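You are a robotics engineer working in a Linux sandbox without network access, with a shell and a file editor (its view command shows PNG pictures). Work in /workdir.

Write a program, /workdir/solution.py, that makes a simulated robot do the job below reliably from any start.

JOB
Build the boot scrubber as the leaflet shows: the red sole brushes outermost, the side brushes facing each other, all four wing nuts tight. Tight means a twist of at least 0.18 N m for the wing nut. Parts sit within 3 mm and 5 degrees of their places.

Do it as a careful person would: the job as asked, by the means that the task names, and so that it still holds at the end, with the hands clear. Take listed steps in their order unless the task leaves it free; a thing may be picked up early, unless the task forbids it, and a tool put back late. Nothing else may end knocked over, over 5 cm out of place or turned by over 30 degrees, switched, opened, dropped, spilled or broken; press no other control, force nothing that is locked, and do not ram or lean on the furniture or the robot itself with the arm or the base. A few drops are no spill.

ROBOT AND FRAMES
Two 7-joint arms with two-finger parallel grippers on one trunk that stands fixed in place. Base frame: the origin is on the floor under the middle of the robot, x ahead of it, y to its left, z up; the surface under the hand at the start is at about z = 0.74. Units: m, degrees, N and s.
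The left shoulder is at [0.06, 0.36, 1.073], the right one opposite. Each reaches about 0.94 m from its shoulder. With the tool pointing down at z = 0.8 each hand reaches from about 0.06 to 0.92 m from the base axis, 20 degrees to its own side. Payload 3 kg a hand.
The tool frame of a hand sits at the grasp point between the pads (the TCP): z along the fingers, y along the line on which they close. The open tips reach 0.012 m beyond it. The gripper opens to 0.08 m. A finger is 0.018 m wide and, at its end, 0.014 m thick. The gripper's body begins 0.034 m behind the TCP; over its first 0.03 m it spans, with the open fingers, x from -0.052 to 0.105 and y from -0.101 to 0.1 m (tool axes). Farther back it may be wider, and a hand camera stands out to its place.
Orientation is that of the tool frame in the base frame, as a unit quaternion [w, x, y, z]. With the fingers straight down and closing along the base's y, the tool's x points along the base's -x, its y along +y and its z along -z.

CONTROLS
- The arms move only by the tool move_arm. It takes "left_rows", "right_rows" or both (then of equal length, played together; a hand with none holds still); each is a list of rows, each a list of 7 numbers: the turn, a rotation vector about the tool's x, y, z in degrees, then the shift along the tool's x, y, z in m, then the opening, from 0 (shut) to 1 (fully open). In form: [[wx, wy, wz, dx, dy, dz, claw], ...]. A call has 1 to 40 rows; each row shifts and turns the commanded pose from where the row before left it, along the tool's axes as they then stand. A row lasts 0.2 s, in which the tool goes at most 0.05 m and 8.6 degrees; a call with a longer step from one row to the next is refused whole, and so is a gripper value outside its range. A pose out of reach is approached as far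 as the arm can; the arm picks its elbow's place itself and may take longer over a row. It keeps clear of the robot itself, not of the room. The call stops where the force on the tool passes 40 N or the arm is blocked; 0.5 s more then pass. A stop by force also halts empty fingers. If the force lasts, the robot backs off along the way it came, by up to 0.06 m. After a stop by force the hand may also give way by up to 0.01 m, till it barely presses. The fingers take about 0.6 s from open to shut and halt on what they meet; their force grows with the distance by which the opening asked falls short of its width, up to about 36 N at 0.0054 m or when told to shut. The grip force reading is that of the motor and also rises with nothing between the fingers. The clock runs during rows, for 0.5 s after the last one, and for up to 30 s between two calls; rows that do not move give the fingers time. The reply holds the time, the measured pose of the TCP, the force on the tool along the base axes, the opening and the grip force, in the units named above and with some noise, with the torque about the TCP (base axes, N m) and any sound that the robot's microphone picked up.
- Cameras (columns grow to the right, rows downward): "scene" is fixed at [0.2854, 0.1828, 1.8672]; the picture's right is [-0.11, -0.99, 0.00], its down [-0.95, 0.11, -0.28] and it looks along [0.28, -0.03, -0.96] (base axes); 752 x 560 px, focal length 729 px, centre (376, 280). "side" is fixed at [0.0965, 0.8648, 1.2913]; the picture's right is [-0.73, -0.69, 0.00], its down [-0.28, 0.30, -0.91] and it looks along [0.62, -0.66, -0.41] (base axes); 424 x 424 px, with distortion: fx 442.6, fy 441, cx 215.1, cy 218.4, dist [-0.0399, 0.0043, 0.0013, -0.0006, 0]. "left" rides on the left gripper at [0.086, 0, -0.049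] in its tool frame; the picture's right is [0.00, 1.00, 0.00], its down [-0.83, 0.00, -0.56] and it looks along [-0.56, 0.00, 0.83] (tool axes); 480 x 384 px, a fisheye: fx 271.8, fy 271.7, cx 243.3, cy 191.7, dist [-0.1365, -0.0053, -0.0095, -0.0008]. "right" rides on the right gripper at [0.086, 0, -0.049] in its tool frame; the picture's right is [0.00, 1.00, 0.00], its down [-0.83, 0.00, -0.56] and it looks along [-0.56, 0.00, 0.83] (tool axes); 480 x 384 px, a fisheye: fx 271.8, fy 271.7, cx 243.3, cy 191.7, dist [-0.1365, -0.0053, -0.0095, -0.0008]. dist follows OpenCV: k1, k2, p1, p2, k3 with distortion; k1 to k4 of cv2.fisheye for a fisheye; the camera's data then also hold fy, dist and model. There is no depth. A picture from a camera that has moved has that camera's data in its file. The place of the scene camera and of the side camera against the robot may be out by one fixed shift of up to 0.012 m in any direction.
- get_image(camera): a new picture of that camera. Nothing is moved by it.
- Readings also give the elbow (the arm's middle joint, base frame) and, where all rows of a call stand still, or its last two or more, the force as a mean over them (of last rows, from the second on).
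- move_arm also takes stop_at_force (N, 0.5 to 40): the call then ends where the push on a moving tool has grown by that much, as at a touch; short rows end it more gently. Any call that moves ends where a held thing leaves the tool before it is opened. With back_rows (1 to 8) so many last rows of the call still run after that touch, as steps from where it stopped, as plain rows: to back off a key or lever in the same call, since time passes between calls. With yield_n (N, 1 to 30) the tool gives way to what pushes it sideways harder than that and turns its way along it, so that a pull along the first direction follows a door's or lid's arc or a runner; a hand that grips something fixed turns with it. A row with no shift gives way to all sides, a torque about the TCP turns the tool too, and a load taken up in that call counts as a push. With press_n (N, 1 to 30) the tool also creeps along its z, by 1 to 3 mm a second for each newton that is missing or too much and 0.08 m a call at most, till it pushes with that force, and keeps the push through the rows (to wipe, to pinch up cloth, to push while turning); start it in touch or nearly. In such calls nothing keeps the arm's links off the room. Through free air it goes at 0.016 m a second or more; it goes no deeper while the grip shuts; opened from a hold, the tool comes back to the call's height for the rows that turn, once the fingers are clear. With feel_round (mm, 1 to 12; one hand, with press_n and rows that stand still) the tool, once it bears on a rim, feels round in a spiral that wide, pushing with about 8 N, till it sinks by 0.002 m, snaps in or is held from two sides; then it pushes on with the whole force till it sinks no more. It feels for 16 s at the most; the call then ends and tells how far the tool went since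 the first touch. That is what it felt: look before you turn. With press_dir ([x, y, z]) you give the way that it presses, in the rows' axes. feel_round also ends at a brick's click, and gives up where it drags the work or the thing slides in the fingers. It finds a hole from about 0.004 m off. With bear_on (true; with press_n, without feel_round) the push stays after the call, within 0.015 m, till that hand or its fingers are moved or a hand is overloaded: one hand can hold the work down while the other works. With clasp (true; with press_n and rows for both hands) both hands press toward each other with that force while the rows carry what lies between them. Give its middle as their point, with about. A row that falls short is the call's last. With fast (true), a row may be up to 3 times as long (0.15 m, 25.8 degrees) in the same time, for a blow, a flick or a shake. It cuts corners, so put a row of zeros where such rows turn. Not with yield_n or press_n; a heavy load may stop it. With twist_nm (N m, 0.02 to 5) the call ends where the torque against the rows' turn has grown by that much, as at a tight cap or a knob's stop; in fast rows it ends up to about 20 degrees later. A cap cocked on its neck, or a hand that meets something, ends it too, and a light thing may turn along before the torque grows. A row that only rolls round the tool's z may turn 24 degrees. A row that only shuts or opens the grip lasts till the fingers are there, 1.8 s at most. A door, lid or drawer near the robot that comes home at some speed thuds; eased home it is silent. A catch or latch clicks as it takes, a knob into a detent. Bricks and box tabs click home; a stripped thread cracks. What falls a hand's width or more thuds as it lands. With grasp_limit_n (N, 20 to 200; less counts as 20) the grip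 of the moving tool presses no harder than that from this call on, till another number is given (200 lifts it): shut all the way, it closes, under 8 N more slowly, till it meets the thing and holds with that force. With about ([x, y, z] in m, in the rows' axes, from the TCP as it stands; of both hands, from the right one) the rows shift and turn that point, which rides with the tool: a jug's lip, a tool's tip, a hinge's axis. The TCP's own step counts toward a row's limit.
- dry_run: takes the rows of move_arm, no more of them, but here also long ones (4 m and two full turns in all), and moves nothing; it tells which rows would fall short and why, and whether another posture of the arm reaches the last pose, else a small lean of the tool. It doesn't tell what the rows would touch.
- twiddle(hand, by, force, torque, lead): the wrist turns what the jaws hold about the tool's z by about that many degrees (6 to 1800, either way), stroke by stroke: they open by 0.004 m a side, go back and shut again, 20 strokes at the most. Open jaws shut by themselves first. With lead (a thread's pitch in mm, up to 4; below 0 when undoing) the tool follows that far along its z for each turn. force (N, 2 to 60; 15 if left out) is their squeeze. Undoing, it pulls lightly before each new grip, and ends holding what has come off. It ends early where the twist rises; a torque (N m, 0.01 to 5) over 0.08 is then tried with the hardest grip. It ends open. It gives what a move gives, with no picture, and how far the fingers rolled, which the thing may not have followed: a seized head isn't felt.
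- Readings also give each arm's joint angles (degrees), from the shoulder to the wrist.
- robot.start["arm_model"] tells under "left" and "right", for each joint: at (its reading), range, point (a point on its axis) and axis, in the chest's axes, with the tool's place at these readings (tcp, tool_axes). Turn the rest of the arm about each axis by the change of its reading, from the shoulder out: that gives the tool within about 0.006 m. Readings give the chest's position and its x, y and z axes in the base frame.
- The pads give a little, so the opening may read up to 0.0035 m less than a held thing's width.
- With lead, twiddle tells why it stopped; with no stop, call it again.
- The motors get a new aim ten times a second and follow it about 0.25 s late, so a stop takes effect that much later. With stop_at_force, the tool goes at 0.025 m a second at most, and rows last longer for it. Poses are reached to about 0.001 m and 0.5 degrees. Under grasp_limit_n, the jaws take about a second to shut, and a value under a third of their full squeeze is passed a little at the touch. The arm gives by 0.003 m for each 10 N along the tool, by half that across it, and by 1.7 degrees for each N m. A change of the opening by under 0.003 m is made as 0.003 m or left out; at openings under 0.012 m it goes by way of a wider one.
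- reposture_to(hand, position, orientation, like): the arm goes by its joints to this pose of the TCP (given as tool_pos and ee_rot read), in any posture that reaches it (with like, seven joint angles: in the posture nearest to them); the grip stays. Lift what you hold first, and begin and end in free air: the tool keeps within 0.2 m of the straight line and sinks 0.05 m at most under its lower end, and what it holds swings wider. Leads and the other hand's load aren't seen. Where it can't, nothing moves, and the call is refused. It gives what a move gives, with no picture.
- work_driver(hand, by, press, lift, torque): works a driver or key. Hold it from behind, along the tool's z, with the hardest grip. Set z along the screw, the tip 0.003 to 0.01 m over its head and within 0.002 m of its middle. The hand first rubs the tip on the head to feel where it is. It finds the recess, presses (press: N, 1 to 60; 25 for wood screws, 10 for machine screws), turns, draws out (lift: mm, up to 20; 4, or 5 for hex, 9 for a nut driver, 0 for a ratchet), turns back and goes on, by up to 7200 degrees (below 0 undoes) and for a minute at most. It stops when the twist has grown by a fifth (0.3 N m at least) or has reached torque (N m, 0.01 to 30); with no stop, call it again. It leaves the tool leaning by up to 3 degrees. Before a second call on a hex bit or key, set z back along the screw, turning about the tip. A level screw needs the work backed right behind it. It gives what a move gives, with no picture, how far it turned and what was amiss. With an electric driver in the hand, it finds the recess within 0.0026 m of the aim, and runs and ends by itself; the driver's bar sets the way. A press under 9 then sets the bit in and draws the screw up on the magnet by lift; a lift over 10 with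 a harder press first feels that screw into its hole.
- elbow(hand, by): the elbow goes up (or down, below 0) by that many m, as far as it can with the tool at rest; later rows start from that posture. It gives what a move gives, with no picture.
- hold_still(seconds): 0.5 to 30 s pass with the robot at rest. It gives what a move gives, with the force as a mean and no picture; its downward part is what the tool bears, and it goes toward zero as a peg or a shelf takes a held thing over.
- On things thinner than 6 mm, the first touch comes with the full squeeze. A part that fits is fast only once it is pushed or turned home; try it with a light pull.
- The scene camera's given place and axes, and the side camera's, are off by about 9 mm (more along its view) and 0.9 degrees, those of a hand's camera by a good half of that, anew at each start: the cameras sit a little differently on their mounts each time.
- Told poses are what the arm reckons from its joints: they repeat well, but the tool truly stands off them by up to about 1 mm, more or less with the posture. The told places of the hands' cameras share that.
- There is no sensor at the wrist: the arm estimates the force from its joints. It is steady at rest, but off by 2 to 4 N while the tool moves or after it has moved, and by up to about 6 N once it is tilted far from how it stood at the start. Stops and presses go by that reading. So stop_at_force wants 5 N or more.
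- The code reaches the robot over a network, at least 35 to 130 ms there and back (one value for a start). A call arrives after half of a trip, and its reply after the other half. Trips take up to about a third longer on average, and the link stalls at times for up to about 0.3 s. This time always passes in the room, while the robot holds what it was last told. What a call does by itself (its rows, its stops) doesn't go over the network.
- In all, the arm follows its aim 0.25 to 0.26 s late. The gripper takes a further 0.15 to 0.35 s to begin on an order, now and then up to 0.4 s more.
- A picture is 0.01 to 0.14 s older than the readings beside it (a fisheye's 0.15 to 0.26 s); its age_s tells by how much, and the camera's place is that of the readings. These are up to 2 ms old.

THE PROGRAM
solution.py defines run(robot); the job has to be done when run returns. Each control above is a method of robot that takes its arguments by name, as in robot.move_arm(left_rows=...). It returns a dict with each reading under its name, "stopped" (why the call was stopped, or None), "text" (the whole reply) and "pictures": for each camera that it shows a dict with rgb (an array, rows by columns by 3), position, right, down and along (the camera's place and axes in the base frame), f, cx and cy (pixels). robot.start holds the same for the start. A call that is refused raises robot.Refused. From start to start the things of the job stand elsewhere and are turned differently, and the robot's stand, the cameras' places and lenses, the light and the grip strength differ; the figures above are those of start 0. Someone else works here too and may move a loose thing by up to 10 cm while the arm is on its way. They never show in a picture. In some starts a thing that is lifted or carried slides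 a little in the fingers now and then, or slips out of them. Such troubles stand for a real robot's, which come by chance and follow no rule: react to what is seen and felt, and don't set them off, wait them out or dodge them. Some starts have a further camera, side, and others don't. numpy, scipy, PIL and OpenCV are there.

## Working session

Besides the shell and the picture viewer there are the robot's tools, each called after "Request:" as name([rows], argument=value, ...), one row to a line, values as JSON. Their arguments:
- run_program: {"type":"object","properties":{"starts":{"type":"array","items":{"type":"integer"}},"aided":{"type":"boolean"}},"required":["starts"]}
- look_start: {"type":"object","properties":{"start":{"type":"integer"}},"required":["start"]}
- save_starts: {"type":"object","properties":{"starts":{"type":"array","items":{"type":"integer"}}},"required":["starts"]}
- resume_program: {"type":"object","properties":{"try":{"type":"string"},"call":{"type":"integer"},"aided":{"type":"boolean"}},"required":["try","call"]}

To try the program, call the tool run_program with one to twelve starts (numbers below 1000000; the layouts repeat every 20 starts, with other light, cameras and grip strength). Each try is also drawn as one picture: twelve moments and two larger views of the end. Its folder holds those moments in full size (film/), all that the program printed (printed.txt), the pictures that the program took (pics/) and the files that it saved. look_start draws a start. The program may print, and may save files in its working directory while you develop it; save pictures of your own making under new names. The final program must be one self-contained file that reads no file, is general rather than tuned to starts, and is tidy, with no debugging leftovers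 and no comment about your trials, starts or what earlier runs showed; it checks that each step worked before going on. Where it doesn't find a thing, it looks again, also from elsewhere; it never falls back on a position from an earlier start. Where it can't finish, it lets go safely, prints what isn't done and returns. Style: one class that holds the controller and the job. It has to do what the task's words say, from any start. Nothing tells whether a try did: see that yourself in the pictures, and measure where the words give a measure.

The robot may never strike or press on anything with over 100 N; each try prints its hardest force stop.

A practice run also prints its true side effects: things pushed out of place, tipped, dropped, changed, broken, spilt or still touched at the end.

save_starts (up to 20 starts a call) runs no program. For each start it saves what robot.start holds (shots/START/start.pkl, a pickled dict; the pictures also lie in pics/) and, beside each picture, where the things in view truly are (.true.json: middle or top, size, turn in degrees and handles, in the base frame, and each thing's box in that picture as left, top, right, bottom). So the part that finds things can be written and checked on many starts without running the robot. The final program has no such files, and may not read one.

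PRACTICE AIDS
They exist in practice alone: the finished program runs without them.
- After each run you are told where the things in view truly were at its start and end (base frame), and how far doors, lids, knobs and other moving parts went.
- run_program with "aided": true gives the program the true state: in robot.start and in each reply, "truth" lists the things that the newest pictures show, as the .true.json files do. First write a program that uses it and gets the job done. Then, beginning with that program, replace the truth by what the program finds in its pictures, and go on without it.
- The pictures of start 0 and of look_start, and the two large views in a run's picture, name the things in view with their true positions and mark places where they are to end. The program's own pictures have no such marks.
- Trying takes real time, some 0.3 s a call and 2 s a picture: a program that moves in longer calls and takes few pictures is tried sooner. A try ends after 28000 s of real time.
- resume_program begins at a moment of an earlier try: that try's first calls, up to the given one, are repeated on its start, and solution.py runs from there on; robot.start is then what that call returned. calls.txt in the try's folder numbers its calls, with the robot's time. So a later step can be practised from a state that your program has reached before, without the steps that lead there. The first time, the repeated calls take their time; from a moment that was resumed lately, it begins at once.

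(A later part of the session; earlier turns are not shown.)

```bash
cd /workdir; cat src/m_job.py
```

```text
    # ------------------------------------------------------------ planning

    def cost_at(self, hand, tool, maps, width, slacks=SLACKS):
        """The cost of having the hand here around something so many mm wide, and the best opening for it."""
        cost = self.strain(hand, tool)
        if cost == np.inf:
            return cost, None
        cost += 15 * sum(distance(tool, failed) < 8 * MM and angle(tool, failed) < 15 for failed in self.failed_grips)
        options = []
        for slack, price in slacks:
            opening = min(width + slack, 80)
            options.append((cost + price + crowding(maps, apply(tool, hand_points(opening, width))), opening * MM))
            if options[-1][0] == cost + price:
                break
        return min(options)

    def plan_fitting(self, hand, grip, place, maps):
        """The best way to bring a part in this grip to its place: its seat, how far above that to let go, and the opening."""
        held, best = grip.held, Record(cost=np.inf)
        if held.pose[2, 2] > (-0.99 if held.kind == NUT else -0.9) or held.kind == NUT and grip.width > 15:
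            return best
        if is_long(held.kind):
            spins = [symmetry for symmetry in held.model.symmetries if symmetry[2, 2] > 0]
        elif held.kind == NUT:
            spins = [turn(Z, self.stroke_start(hand, place) - heading((self.base.pose @ place @ inverse(held.pose) @ inverse(DOWN))[:3, 0]))]
        else:
            spins = [turn(Z, degrees) for degrees in range(0, 360, 30)]
        falls = {YELLOW: (0, 3), RED: (0, 3), NUT: (4,)}.get(held.kind, (0, 5, 10, 15, 20, 25, 30, 40))
        for spin in spins:
            tool = self.base.pose @ place @ spin @ inverse(held.pose)
            for fall in falls:
                if 0.1 * fall + self.strain(hand, tool) >= best.cost:
                    break
                cost, opening = self.cost_at(hand, shift(z=fall * MM) @ tool, maps, grip.width, ((10, 0), (6, 0.5), (4, 1)))
                if cost + 0.1 * fall < best.cost:
                    best = Record(cost=cost + 0.1 * fall, seat=place @ spin, fall=fall * MM, opening=opening, tool=tool)
        return best

    def plan_ending(self, hand, grip, thing, place, maps):
        """The cost of what follows a grip, and the fitting if the part can go straight to its place."""
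        fitting = self.plan_fitting(hand, grip, place, maps) if place is not None else Record(cost=np.inf)
        aside = 25 + landing(grip.held, grip.width)[0]
        if tilt_of(thing) > 45 and can_pass_over(grip.held):
            aside = 30
        return (fitting.cost, fitting) if fitting.cost < aside else (aside, None)

    def plan(self, thing, place, hands=HANDS):
        """The cheapest way to pick a thing up for its place, or with no place just to set it aside."""
        maps, endings = room_maps(self.heights([thing])), {}
        best = Record(cost=np.inf, thing=thing, hand=self.nearest_hand(thing), fitting=None, tight=True)
        cheapest_ending = 0 if tilt_of(thing) < 45 and place is not None else 25
        for grip in grips(thing):
            if grip.cost + cheapest_ending + 2 >= best.cost:
                break
            for hand in hands:
                key = hand, grip.width, (grip.held.pose[:3, 2:].round(4) + 0.0).tobytes()
                if key not in endings and self.spare_reach(hand, grip.tool) > 0:
                    endings[key] = self.plan_ending(hand, grip, thing, place, maps)
                cost, fitting = endings.get(key, (np.inf, None))
                if grip.cost + cost < best.cost:
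                    price, opening = self.cost_at(hand, grip.tool, maps, grip.width)
                    if grip.cost + cost + price < best.cost:
                        best = Record(cost=grip.cost + cost + price, thing=thing, hand=hand, grip=grip, opening=opening, fitting=fitting,
                                      tight=price - self.strain(hand, grip.tool) > 11)
        if best.fitting:
            best.fitting.seat = inverse(self.base.pose) @ best.fitting.tool @ best.grip.held.pose
        return best

    def nearest_hand(self, thing):
        return min(HANDS, key=lambda hand: np.linalg.norm(middle_of(thing) - self.shoulder[hand]))

    def doubts(self, thing):
        return sum(np.linalg.norm(middle_of(thing) - point) < 12 * MM for point in self.false_finds)

    def choose(self, kind, place):
        """The plan for the next pick: of whatever lies on the base, or else of the handiest part of this kind."""
        strays = [thing for thing in self.loose if not self.doubts(thing)
                  and (np.abs(apply(inverse(self.base.pose), middle_of(thing))[:2]) < self.base.model.size[:2] / 2).all()]
        plans = [plan for plan in (self.plan(thing, place if thing.kind == kind else None) for thing in strays) if plan.cost < np.inf]
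        plans = plans or [self.plan(thing, place) for thing in self.loose if thing.kind == kind]
        if not plans:
            raise RuntimeError(f"no {kind} is to be seen")
        return min(plans, key=lambda plan: min(plan.cost, 99) + 100 * self.doubts(plan.thing))

    # ------------------------------------------------------------ handling parts

    def close_on(self, hand, held, width):
        self.set_fingers(hand, 0)
        if abs(self.width(hand) - (width - 1) * MM) > 3 * MM:
            self.set_fingers(hand, min(OPENING, self.width(hand) + 0.01))
            raise RuntimeError(f"the {hand} hand did not close on the {held.kind} as it should")
        self.held[hand] = held

    def release(self, hand, opening):
        self.held[hand] = None
        self.set_fingers(hand, opening)

    def rise(self, hand, height):
        """Goes straight up out of a tight place."""
        if self.feel_towards(hand, shift(z=height) @ self.aim[hand], 20):
            raise RuntimeError(f"the {hand} hand is caught")

    def pick(self, plan, views):
        hand, thing, tool = plan.hand, plan.thing, plan.grip.tool
        above = apply(thing.pose, thing.model.corners)[:, 2].max() + 0.025 - tool[2, 3]
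        self.failed_grips.append(tool)
        if not self.can_move(hand, *self.route(hand, shift(z=above) @ tool), tool):
            raise RuntimeError(f"the {hand} arm cannot take the {thing.kind} that way")
        self.opening[hand] = plan.opening
        self.travel(hand, shift(z=above) @ tool)
        last, blockers = self.look(hand), solids_of(neighbours(thing, self.things()))
        placed = refine([*views, last], thing.model, thing.pose, springs((2, 2, 0.05), (0.05, 0.05, 2)), (2, 1), blockers)
        merit = judged([last], thing.kind, placed, blockers).merit
        self.note("last look", merit, show(placed @ inverse(thing.pose) @ pose(thing.pose[:3, 3]) - pose(thing.pose[:3, 3]) + np.eye(4)))
        if merit < 0.25:
            raise RuntimeError(f"the {thing.kind} has moved")
        tool = placed @ inverse(thing.pose) @ tool
        if self.feel_towards(hand, tool) > 2 * MM:
            raise RuntimeError(f"something is in the way of the fingers at the {thing.kind}")
        off = (inverse(self.tool(hand)) @ tool)[:3, 3] * [1, 0, 1]
        self.close_on(hand, thing_at(thing.kind, pose(off) @ plan.grip.held.pose), plan.grip.width)
        self.loose = [other for other in self.loose if other is not thing]
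        self.rise(hand, 0.02)
        self.failed_grips.pop()

    def lay_down(self, hand):
        """Sets the held part on a free spot of the table, as upright as the grip allows."""
        held, width, heights = self.held[hand], round(self.width(hand) / MM), self.heights()
        maps, landed = room_maps(heights), landing(held, width)[1]
        room = cv2.distanceTransform(((heights < TABLE + MM) & self.table).astype(np.uint8), cv2.DIST_L2, 3)[::20, ::20].ravel() * MM
        spots = map_points(heights, 20).reshape(-1, 3)
        costs = 10 * np.linalg.norm(spots[:, :2] - [0.44, SIDES[hand] * 0.25], axis=1) + 300 * np.maximum(0, held.model.size.max() / 2 + 0.06 - room)
        tools = [(costs[k], pose(spots[k]) @ turn(Z, yaw) @ landed) for k in np.argsort(costs)[:30] for yaw in range(0, 360, 30)]
        tools = [(cost + self.cost_at(hand, tool, maps, width, [(20, 0)])[0], tool) for cost, tool in tools]
        for cost, tool in sorted(tools, key=lambda option: option[0])[:20]:
            if cost < np.inf and self.can_move(hand, *self.route(hand, shift(z=0.015) @ tool), tool):
                break
        else:
            raise RuntimeError(f"there is no room to set the {held.kind} down")
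        self.travel(hand, shift(z=0.015) @ tool)
        self.feel_towards(hand, tool, 6)
        placed = tipped(held.model, self.tool(hand) @ held.pose, Z)
        self.release(hand, min(OPENING, (width + 20) * MM))
        self.loose.append(thing_at(held.kind, shift(z=TABLE - lowest(held.model, placed)) @ placed))
        self.rise(hand, 0.02)

    def set_aside_a_neighbour(self, thing):
        """Takes away a loose part that crowds this one, and tells whether there was one to take."""
        for other in sorted(neighbours(thing, self.loose), key=lambda other: gap_between(thing, other)):
            if gap_between(thing, other) < 0.03:
                plan = self.plan(other, None)
                if not plan.tight:
                    views = self.inspect(plan.hand, other)
                    plan = self.plan(other, None, [plan.hand])
                if not plan.tight:
                    self.pick(plan, views)
                    self.lay_down(plan.hand)
                    return True
        return False

    def push_free(self, hand, thing):
        """Pushes a part that no grip can take away from what it lies against, with the side of the shut fingers."""
        heights, corners, middle = self.heights([thing]), apply(thing.pose, thing.model.corners), middle_of(thing)
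        maps, around, options = room_maps(heights), widened(heights, 15), [(np.inf, None, None)]
        for way, floor, yaw in product(circle(0, 0, 0, 1), (TABLE, MAT_TOP), (0, 180)):
            behind = ((middle - corners) @ way).max() + 13 * MM
            start = pose([*(middle - behind * way)[:2], floor + FINGER_TIP + 2.2 * MM]) @ turn(Z, heading(way) + yaw) @ DOWN
            swept = corners + np.linspace(0, 0.03, 7)[:, None, None] * way
            blocked = heights[cells(swept)] > swept[..., 2] + 3 * MM
            if corners[:, 2].max() > floor + 4.5 * MM and (blocked <= blocked[0]).all() and not blocked[-1].any():
                cost = sum(self.cost_at(hand, pose(part * way) @ start, maps, 0, [(0, 0)])[0] for part in (0, 0.02, 0.04))
                options.append((cost + 30 * (around[cells(swept[-1])] > corners[:, 2].min() + 3 * MM).mean(), start, way))
        cost, start, way = min(options, key=lambda option: option[0])
        self.note("push", cost, way)
        if cost == np.inf:
            self.false_finds.append(middle)
            raise RuntimeError(f"no hand gets at the {thing.kind}")
        self.failed_grips.append(start)
        self.opening[hand] = 0
        self.travel(hand, shift(z=0.025) @ start)
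        if self.feel_towards(hand, start) > 2 * MM:
            raise RuntimeError(f"something is in the way of the fingers at the {thing.kind}")
        self.feel_towards(hand, pose(0.04 * way) @ start)
        thing.pose = pose(0.03 * way) @ thing.pose
        self.rise(hand, 0.025)

    def pass_over(self, giver):
        """Hands a long part to the other hand, which takes it from a quarter turn nearer its top."""
        taker, held = OTHER[giver], self.held[giver]
        along, up, closing = held.pose[:3, :3].round()
        up = up * np.sign(up[2] + 0.1 * up[1])
        sides = [unit(Z + SIDES[hand] * Y) for hand in (taker, giver)]
        attitude = np.column_stack([*sides, np.cross(*sides)]) @ np.array([up, -closing, np.cross(closing, up)])
        placed = pose((0.48, 0, 0.98), attitude) @ pose(-held.model.middle)
        holds = [hold_on(held.kind, up, side * closing, 0.104 + middle_of(held)[0], depth=8) for side in (1, -1)]
        hold = min(holds, key=lambda hold: hold[:3, 0] @ along)
        width = round(held.model.size @ np.abs(closing) / MM)
        self.travel(giver, placed @ inverse(held.pose))
        self.check_hold(giver)
        placed = self.tool(giver) @ held.pose
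        self.opening[taker] = min(OPENING, (width + 24) * MM)
        self.move(taker, placed @ hold @ shift(z=-0.2), placed @ hold @ shift(z=-0.06))
        placed = refine([self.look(taker)], held.model, placed, springs((2, 2, 0.2), (0.1, 0.1, 0.1), self.aim[taker]), (6, 4, 2, 1))
        try:
            if self.feel_towards(taker, placed @ hold) > 2 * MM:
                raise RuntimeError(f"the {taker} hand cannot reach around the {held.kind}")
            self.close_on(taker, thing_at(held.kind, inverse(hold)), width)
            self.release(giver, min(OPENING, self.width(giver) + 0.025))
        finally:
            free = giver if self.held[taker] else taker
            self.move(free, self.aim[free] @ shift(z=-0.2))
        self.park(giver)
        self.check_hold(taker)

    def insert(self, hand, fitting):
        """Lowers the held part into its slot or over its studs, feeling for the way in where it stands on the rim."""
        held = self.held[hand]
        rim = (RIB_TOP if held.kind in (YELLOW, RED) else STUD_TOP) - fitting.seat[2, 3]

        def tool(height):
            return shift(z=height) @ self.base.pose @ fitting.seat @ inverse(held.pose)

        def height():
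            return self.tool(hand)[2, 3] - tool(0)[2, 3]

        for spiral in (3, 5, 5):
            if self.base_seen_by != hand:
                self.measure_base(hand)
            self.travel(hand, tool(rim + 0.025))
            view = self.check_hold(hand)
            seen = refine([view], self.base.model, self.base.pose, springs((2, 2, 0.01), (0.01, 0.01, 1)), blockers=solids_of(self.assembly()[1:]))
            support = edge_support([view], self.base.model, seen, solids_of(self.assembly()[1:]))
            self.note("hover", support, show(inverse(view.tool) @ seen @ fitting.seat @ inverse(inverse(view.tool) @ self.base.pose @ fitting.seat)))
            if support > 0.25 and distance(seen @ fitting.seat, self.base.pose @ fitting.seat) < 2.5 * MM:
                self.move(hand, tool(rim + 4 * MM), step=0.01)
                self.feel_towards(hand, tool(fitting.fall), 7)
                self.note("lowered", height() / MM, "rim", rim / MM, "fall", fitting.fall / MM)
                if height() > rim - 4 * MM:
                    before = self.tool(hand)
                    self.play(hand, [self.aim[hand]] * 4, press_n=9, feel_round=spiral)
                    self.note("felt", height() / MM, show(inverse(before) @ self.tool(hand)))
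                if height() < rim - 4 * MM:
                    break
                self.rise(hand, 0.02)
            self.base_seen_by = None
        else:
            raise RuntimeError(f"the {held.kind} does not go in")
        if height() > fitting.fall + 2 * MM and held.kind != NUT:
            self.feel_towards(hand, shift(z=fitting.fall - height()) @ self.aim[hand], 12)
        self.note("let go at", height() / MM)
        self.release(hand, fitting.opening)
        self.rise(hand, 0.025)

    def accept(self, thing, place):
        """Counts a part as fitted if it sits at the place."""
        if is_at(thing, self.base.pose @ place):
            local = inverse(self.base.pose) @ upright(thing)
            seat = pose([*place[:2, 3], local[2, 3]]) @ turn(Z, heading(local[:3, 0])) if thing.kind == NUT else place
            self.fitted.append(Record(kind=thing.kind, place=place, pose=seat, tight=False))
            self.loose = [other for other in self.loose if other is not thing]
        return is_at(thing, self.base.pose @ place)

    def sight_at(self, views, kind, seat):
        """The part as the views show it at or above a seat."""
        model, blockers = SHAPES[kind], solids_of(self.assembly())
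        stiffness = springs((2, 2, 4), (1, 1, 15) if not is_long(kind) else (2, 2, 2))
        starts = (seat, slid(views, model, shift(z=0.01) @ seat, Z, 0.014, blockers))
        fits = [judged(views, kind, refine(views, model, start, stiffness, (3, 2, 1, 1), blockers), blockers, credit) for start, credit in zip(starts, (1, 0.9))]
        self.note("sight", kind, *[(round(f.merit, 2), show(inverse(seat) @ f.pose)) for f in fits])
        return max(fits, key=merit_of)

    # ------------------------------------------------------------ the steps

    def install(self, kind, place):
        """Fits a part of this kind, by way of the table where it has to be turned over or gripped anew."""
        for _ in range(7):
            if any(self.accept(thing, place) for thing in self.loose if thing.kind == kind and thing.merit > 0.45):
                return
            plan = self.choose(kind, place)
            hand, thing = plan.hand, plan.thing
            if plan.fitting and self.base_seen_by != hand:
                self.measure_base(hand)
            views = self.inspect(hand, thing)
            if thing.kind == kind and self.accept(thing, place):
                return
            plan = self.plan(thing, place if thing.kind == kind else None, [hand])
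            if plan.tight and self.set_aside_a_neighbour(thing):
                continue
            if plan.cost == np.inf:
                self.push_free(hand, thing)
                continue
            self.note("plan", hand, plan.cost, plan.grip.cost, show(plan.grip.held.pose), plan.opening, plan.fitting and (plan.fitting.cost, plan.fitting.fall, plan.fitting.opening))
            self.pick(plan, views)
            if plan.fitting:
                self.insert(hand, plan.fitting)
                seat = shift(z=(kind == NUT) * 5 * MM) @ plan.fitting.seat
                found = self.sight_at(self.measure_base(hand), kind, self.base.pose @ seat)
                if found.merit < 0.3 or not self.accept(found, place):
                    raise RuntimeError(f"the {kind} does not sit at its place")
                return
            if tilt_of(thing) > 45 and can_pass_over(self.held[hand]):
                self.pass_over(hand)
                hand = OTHER[hand]
            self.lay_down(hand)
        raise RuntimeError(f"no grip brings a {kind} to its place")

    def stroke_start(self, hand, place):
        """The tool's yaw over a stud from which the wrist can make half a turn with room to spare."""
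        return self.azimuth(hand, (self.base.pose @ place)[:3, 3]) + WRIST_MIDDLE[hand] + 90

    def tighten(self, nut):
        """Runs a wing nut down in half turns, then lets the wrist draw it tight."""
        def tool(yaw, height):
            return pose((self.base.pose @ nut.place)[:3, 3] + (height + 15 * MM) * Z) @ turn(Z, yaw) @ DOWN

        hand = min(HANDS, key=lambda hand: self.strain(hand, tool(self.stroke_start(hand, nut.place), 0)) + 3 * (hand != self.base_seen_by))
        if self.base_seen_by != hand:
            self.measure_base(hand)
        start, height = self.stroke_start(hand, nut.place), nut.pose[2, 3] - nut.place[2, 3]
        yaw = start + 30 - (start + 30 - heading((self.base.pose @ nut.pose)[:3, 0])) % 180
        self.opening[hand] = 0.046
        self.travel(hand, tool(yaw, height + 0.025))
        if self.feel_towards(hand, tool(yaw, height)) > 2 * MM:
            raise RuntimeError("something is in the way of the fingers at the wing nut")
        while height > 1.2 * MM:
            self.close_on(hand, None, 14)
            height -= 0.5 * MM
            met = self.play(hand, self.poses_along(hand, [tool(start - 180, height)], swing=22.5), twist_nm=0.5)
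            self.set_fingers(hand, 0.046)
            if met:
                break
            yaw = start
            self.opening[hand] = 0.046
            self.play(hand, self.poses_along(hand, [tool(yaw, height)], swing=22.5))
            self.move(hand, tool(yaw, height))
        for _ in range(4):
            self.reading = self.robot.twiddle(hand=hand, by=720, lead=1, torque=0.3)
            self.aim[hand] = self.tool(hand)
            self.note("twiddle", self.reading["stopped"], self.reading["text"][-400:], (self.aim[hand][2, 3] - tool(0, 0)[2, 3]) / MM)
            if self.reading["fingers rolled"] < 700:
                break
        self.set_fingers(hand, 0.046)
        self.rise(hand, 0.025)
        yaw = heading(self.aim[hand][:3, 0])
        found = self.sight_at(self.measure_base(hand), NUT, pose((self.base.pose @ nut.place)[:3, 3]) @ turn(Z, yaw))
        nut.pose = nut.place @ turn(Z, heading((inverse(self.base.pose) @ found.pose)[:3, 0]))
        nut.tight = True

    def place_for_base(self):
        """The nearest shift of the base after which both arms reach its studs and the leaflet is out of their way."""
        rim = apply(self.base.pose, self.base.model.points[self.base.model.points[:, 2] < 2 * MM])
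        in_way = widened((self.heights([self.base]) > TABLE + 2 * MM).astype(np.uint8), 4) | ~self.table
        tall = widened(height_map(self.scenery), 60)
        options = []
        for dx, dy in product(np.arange(0, -0.26, -0.01), np.arange(-0.12, 0.125, 0.01)):
            tools = [shift(dx, dy) @ self.base.pose @ place @ DOWN for place in PLACES[NUT]]
            short = max(0, 0.025 - min(self.spare_reach(hand, tool) for hand in HANDS for tool in tools))
            swept = rim + np.linspace(0.05, 1, 20)[:, None, None] * [dx, dy, 0]
            met = (in_way[cells(swept)] > in_way[cells(rim)]).mean()
            near = (tall[cells(swept[-1])] > TABLE + 0.02).any()
            options.append((np.hypot(dx, dy) + abs(dy) + 20 * short + 50 * met + 0.2 * near, dx, dy))
        return shift(*min(options)[1:])

    def fetch_base(self):
        """Slides the base into the reach of both arms, with the fingers spread between its ribs."""
        move = self.place_for_base()
        self.note("fetch", show(move))
        if np.linalg.norm(move[:3, 3]) < 0.015:
            return
        maps = room_maps(self.heights())
        tools = [self.base.pose @ shift(z=0.028) @ turn(Z, yaw) @ DOWN @ turn(Y, pitch) for yaw in (90, -90) for pitch in (0, 12, -12)]
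        hand, tool = min(product(HANDS, tools), key=lambda option: self.cost_at(*option, maps, 56, [(4, 0)])[0] + self.strain(option[0], move @ option[1]))
        grip = inverse(self.base.pose) @ tool
        if self.base_seen_by != hand:
            self.measure_base(hand)
        tool = self.base.pose @ grip
        self.opening[hand] = 0.06
        self.travel(hand, shift(z=0.015) @ tool)
        if self.feel_towards(hand, tool) > 2 * MM:
            raise RuntimeError("something is in the way of the fingers at the base")
        self.set_fingers(hand, OPENING)
        self.play(hand, self.poses_along(hand, [move @ tool], 8 * MM))
        self.set_fingers(hand, 0.06)
        self.base.pose = self.tool(hand) @ inverse(grip)
        self.base.pose = pose([*self.base.pose[:2, 3], TABLE]) @ turn(Z, heading(self.base.pose[:3, 0]))
        self.rise(hand, 0.02)
        self.measure_base(hand)

    def let_go(self):
        """Leaves both hands empty, setting down what they still hold."""
        for hand in HANDS:
            try:
                if self.held[hand] and self.width(hand) > 3 * MM:
                    self.lay_down(hand)
            except (RuntimeError, self.robot.Refused) as trouble:
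                print(f"Could not set the part down: {trouble}.")
            if self.held[hand]:
                self.release(hand, min(OPENING, self.width(hand) + 0.01))

    def attempt(self, step, *arguments):
        """Does a step; after a failure it empties the hands, looks over the table and tries again."""
        for _ in range(TRIES):
            try:
                if not self.surveyed:
                    self.survey()
                return step(*arguments)
            except (RuntimeError, self.robot.Refused) as trouble:
                print(f"Trying again: {trouble}.")
                self.surveyed = False
                self.let_go()
        raise RuntimeError("a step kept failing")

    def build(self):
        try:
            self.attempt(self.fetch_base)
            for kind, places in PLACES.items():
                for place in places:
                    self.attempt(self.install, kind, place)
                    if kind == NUT:
                        self.attempt(self.tighten, self.fitted[-1])
            print("The boot scrubber is built.")
        except RuntimeError as trouble:
            print(f"Stopped: {trouble}.")
        for hand in HANDS:
            self.park(hand)


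def run(robot):
    Scrubber(robot).build()
```

```bash
cd /workdir; cat tools/harness.py tools/rec.py; cat tools/dev.py; ls runs; ls runs/012_start0
```

```text
import sys, pickle, time; sys.path.insert(0,'/workdir/tools')
import rec
cv2.setNumThreads(1)
np.set_printoptions(precision=1,suppress=True,linewidth=200)
def show(T): return f"{T[:3,3]*1000}{Rotation.from_matrix(T[:3,:3]).as_rotvec(degrees=True)}"
def _note(self,*a): print('%.0f c%d p%d'%(self.reading['clock'],self.robot.n,self.robot.np),*[round(float(x),3) if isinstance(x,(float,np.floating)) else x for x in a],flush=True)
Scrubber.note=_note
def _state(self):
    light=lambda t:t and dict(kind=t.kind,pose=t.pose,merit=t.merit)
    with open('states.pkl','ab') as f:
        pickle.dump(dict(call=self.robot.n,pics=self.robot.np,mount=self.mount,wood=self.wood,base=light(self.base),scenery=list(map(light,self.scenery)),loose=list(map(light,self.loose)),
            fitted=[vars(p) for p in self.fitted],held={h:light(t) for h,t in self.held.items()},seen=self.base_seen_by,shoulder=self.shoulder),f)
def _wrap(name):
    f=getattr(Scrubber,name)
    def g(self,*a,**k):
        self.robot.tag=name; _state(self); r=f(self,*a,**k)
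        if name=='survey': self.note('survey',' '.join('%s%.0f'%(t.kind[:2],100*t.merit) for t in [self.base]+self.scenery+self.loose),'cpu',round(time.process_time()))
        if name=='install': self.note('======',a[0],len(self.fitted),'cpu',round(time.process_time()))
        return r
    setattr(Scrubber,name,g)
for n in ('survey','install','measure_base','inspect','pick','insert','lay_down','pass_over','tighten','fetch_base','check_hold'): _wrap(n)
def run(robot): rec.main(lambda r:Scrubber(r).build(),robot)
"""development wrapper: records pictures and calls, sends prints to out.txt"""
import pickle, sys, time, traceback, numpy as np
class Rec:
    def __init__(s,robot):
        s.r=robot; s.start=robot.start; s.Refused=robot.Refused; s.last=robot.start; s.n=0; s.np=0; s.tag=''; s.t0=time.time()
        s.f=open('log.pkl','wb'); s.calls=open('calls2.txt','w',buffering=1); s.truth=robot.start.get('truth')
        pickle.dump(dict(start={k:v for k,v in robot.start.items() if k!='pictures'}),s.f)
    def __getattr__(s,name):
        def f(**k):
            r=getattr(s.r,name)(**k); s.n+=1
            if name=='get_image':
                c=k['camera']; d=dict(r['pictures'][c]); s.truth=r.get('truth')
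                d.update(cam=c,tag=s.tag,truth=s.truth,call=s.n,read={a:b for a,b in s.last.items() if a not in('pictures','truth','text','arm_model')})
                pickle.dump(d,s.f); s.f.flush(); print(s.n,'pic',c,'#%d'%s.np,s.tag,file=s.calls); s.np+=1
            elif name=='dry_run': print(s.n,name,r['text'][:150],file=s.calls)
            else:
                s.last=r; h=k.get('hand') or ('left' if 'left_rows' in k else 'right')
                extra={a:b for a,b in r.items() if a not in s.start and a!='truth' and 'allow' not in a and 'mean' not in a}
                print(s.n,r['clock'],name,h[0],len(k.get(h+'_rows',[])),{a:b for a,b in k.items() if 'rows' not in a or a=='back_rows'} or '',r[h+'_tool_pos'],'w',r[h+'_width'],r[h+'_grasp_force'],'F',r[h+'_contact_force'],'T',r[h+'_ft_torque'],(r['stopped'] or '')[:90],extra or '',file=s.calls)
            return r
        return f
def main(fn,robot):
    out=sys.stdout; sys.stdout=open('out.txt','w',buffering=1); r=Rec(robot)
    try: fn(r)
    except Exception: traceback.print_exc(file=sys.stdout); print('CRASH',traceback.format_exc()[-200:],file=out)
    print('real %.0f s, cpu %.0f s, calls %d, pics %d'%(time.time()-r.t0,time.process_time(),r.n,r.np)); sys.stdout=out
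import pickle, sys, glob, time
_src=''.join(open(f).read() for f in sorted(glob.glob('/workdir/src/[a-z]_*.py')))
exec(compile(_src,'solution_all','exec'))
np.set_printoptions(precision=2,suppress=True,linewidth=200)
def load(r): return pickle.load(open(f'/workdir/runs/{r}/log.pkl','rb'))
def mkview(d,mount=NOMINAL_MOUNT):
    v=make_view(d,mount,d['read'][d['cam']+'_width']); v.tag=d['tag']; v.hand=d['cam']; v.truth=d['truth']; return v
def overlay(view,items,zoom=3,crop=None,gain=1.3,match=None):
    im=cv2.resize(np.clip(view.rgb*gain,0,255).astype(np.uint8),None,fx=zoom,fy=zoom,interpolation=cv2.INTER_CUBIC)[:,:,::-1].copy()
    allp=[]
    for m,T in items:
        px=project(view,visible_edges(view,m,T)[0]); allp.append(px)
        for p in px: cv2.circle(im,tuple(int(round(v*16)) for v in (p+.5)*zoom-.5),12,(255,0,255),-1,cv2.LINE_AA,4)
    if crop:
        allp=np.vstack(allp); c=(allp.min(0)+allp.max(0))/2 if len(allp) else view.centre
        im=cv2.getRectSubPix(im,crop,tuple(float(round(x)) for x in c*zoom))
    return im
def grid(ims,n):
    ims=list(ims)
    while len(ims)%n: ims.append(np.zeros_like(ims[0]))
    return np.vstack([np.hstack(ims[i:i+n]) for i in range(0,len(ims),n)])
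def load(r):
    f=open(glob.glob(f'/workdir/runs/{r}/log.pkl')[0],'rb'); x=pickle.load(f)
    if isinstance(x,list): return x
    out=[]; load.start=x['start']
    while True:
        try: out.append(pickle.load(f))
        except Exception: return out
def run_of(i): return ('007' if i<10 else '008')+f'_start{i}'
def truth_of(i): return pickle.load(open(f'/workdir/runs/{run_of(i)}/truth.pkl','rb'))

KIND={'scrubber base':('base',0,(0,0,55)),'soft sole brush':('yellow sole brush',0,(0,0,16)),'stiff sole brush':('red sole brush',0,(0,0,16)),'clamp bar':('clamp bar',90,(0,0,5)),'side brush':('side brush',-90,(0,14,18)),'spacer':('spacer',0,(0,0,11)),'wing nut':('wing nut',0,(0,0,9.5))}
def truth_pose(t,tilt=None):
    f,dy,c=KIND[t['name']]
    return pose(t['centre'])@turn(Z,t['yaw'])@(tilt if tilt is not None else turn(X,t['tilt']))@turn(Z,dy)@shift(*(-np.array(c)*MM))
def show(T): return f"{T[:3,3]*1000} rv {Rotation.from_matrix(T[:3,:3]).as_rotvec(degrees=True)}"
CAL=pickle.load(open('/workdir/v/cal2.pkl','rb'))[1]
def views_of(i,tags=('survey',),nominal=False):
    return [mkview(d,NOMINAL_MOUNT if nominal else CAL[(i,d['cam'])][0]) for d in load(run_of(i)) if tags is None or d['tag'] in tags]
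def cviews(i,tags=('survey',),nominal=False):
    W={}
    for d in load(run_of(i)):
        if d['tag']=='survey': W.setdefault(d['cam'],[]).append(wood_colour(d['rgb']))
    V=views_of(i,tags,nominal)
    for v in V: read_colours(v,np.median(W[v.hand],0))
    return V
def classpic(v):
    cols=dict(wood=(60,100,140),mat=(40,50,70),tan=(255,0,255),green=(0,160,0),brown=(0,60,255),yellow=(0,255,255),red=(0,0,160),black=(160,0,0),pale=(150,255,150),grey=(255,255,255),steel=(255,255,0),dark=(255,100,0),paper=(200,200,255))
    c=v.colours.astype(np.float32)/255; k=c.argmax(0)
    return (np.array([cols[n] for n in COLOURS])[k]*c.max(0)[...,None]*(.4+.6*v.clear[...,None])).astype(np.uint8)
def drawmap(V,things,z=.752,cell=.002,box=(1.0,.3,.62,-.62),labels=True):
    xs=np.arange(box[0],box[1],-cell); ys=np.arange(box[2],box[3],-cell)
    P=np.stack([*np.meshgrid(xs,ys,indexing='ij'),np.full((len(xs),len(ys)),z)],-1); acc=0;W=0
    for v in V:
        px=project(v,apply(inverse(v.camera),P.reshape(-1,3))).reshape(len(xs),-1,2); ok=sample(v.clear.astype(np.float32),px)>.99
        r=P-v.camera[:3,3]; w=ok*(np.abs(r[...,2])/np.linalg.norm(r,axis=-1))**40+1e-30
        acc=acc+sample(v.rgb,px)*w[...,None]; W=W+w
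    im=(acc/W[...,None]).astype(np.uint8)[:,:,::-1].copy()
    f=lambda p:np.column_stack([(box[2]-p[:,1])/cell,(box[0]-p[:,0])/cell]).round().astype(np.int32)
    for t in things:
        for b in t.model.solids: cv2.polylines(im,[cv2.convexHull(f(apply(t.pose,b.corners)))],True,(255,0,255) if t.kind!=NUT else (255,255,0),1)
        if labels: cv2.putText(im,'%.0f'%(100*t.merit),tuple(int(x) for x in f(t.pose[None,:3,3])[0]+[8,-6]),0,.4,(255,255,255))
    return im
def compare(i,things):
    out=[]
    for t in truth_of(i):
        k=KIND[t['name']][0]; c=[x for x in things if x.kind==k]
        C=np.array(t['centre']); cen=np.array(KIND[t['name']][2])*MM
        if not c: out.append((k,None,None)); continue
        x=min(c,key=lambda x:np.linalg.norm(apply(x.pose,cen)-C)); e=(apply(x.pose,cen)-C)/MM
        tl=angle_between(x.pose[:3,2],Z); dt=min(abs(tl-t['tilt']),abs(180-tl-t['tilt']) if k in(BAR,SPACER,SIDE) else 999)
        out.append((k,e,dt))
    return out
002_start0
003_start2
004_start0
004_start1
004_start10
004_start8
005_start2
006_start2
007_start0
007_start1
007_start2
007_start3
007_start4
007_start5
007_start6
007_start7
007_start8
007_start9
008_start10
008_start11
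008_start12
008_start13
008_start14
008_start15
008_start16
008_start17
008_start18
008_start19
009_start11
009_start12
009_start13
009_start14
009_start17
009_start19
010_start10
010_start11
010_start12
010_start13
010_start14
010_start15
010_start17
011_start0
011_start10
011_start11
011_start3
011_start5
011_start6
011_start9
012_start0
012_start11
012_start17
012_start2
calls.txt
calls2.txt
film
film.png
log.pkl
out.txt
pics
printed.txt
solution.py
states.pkl
```

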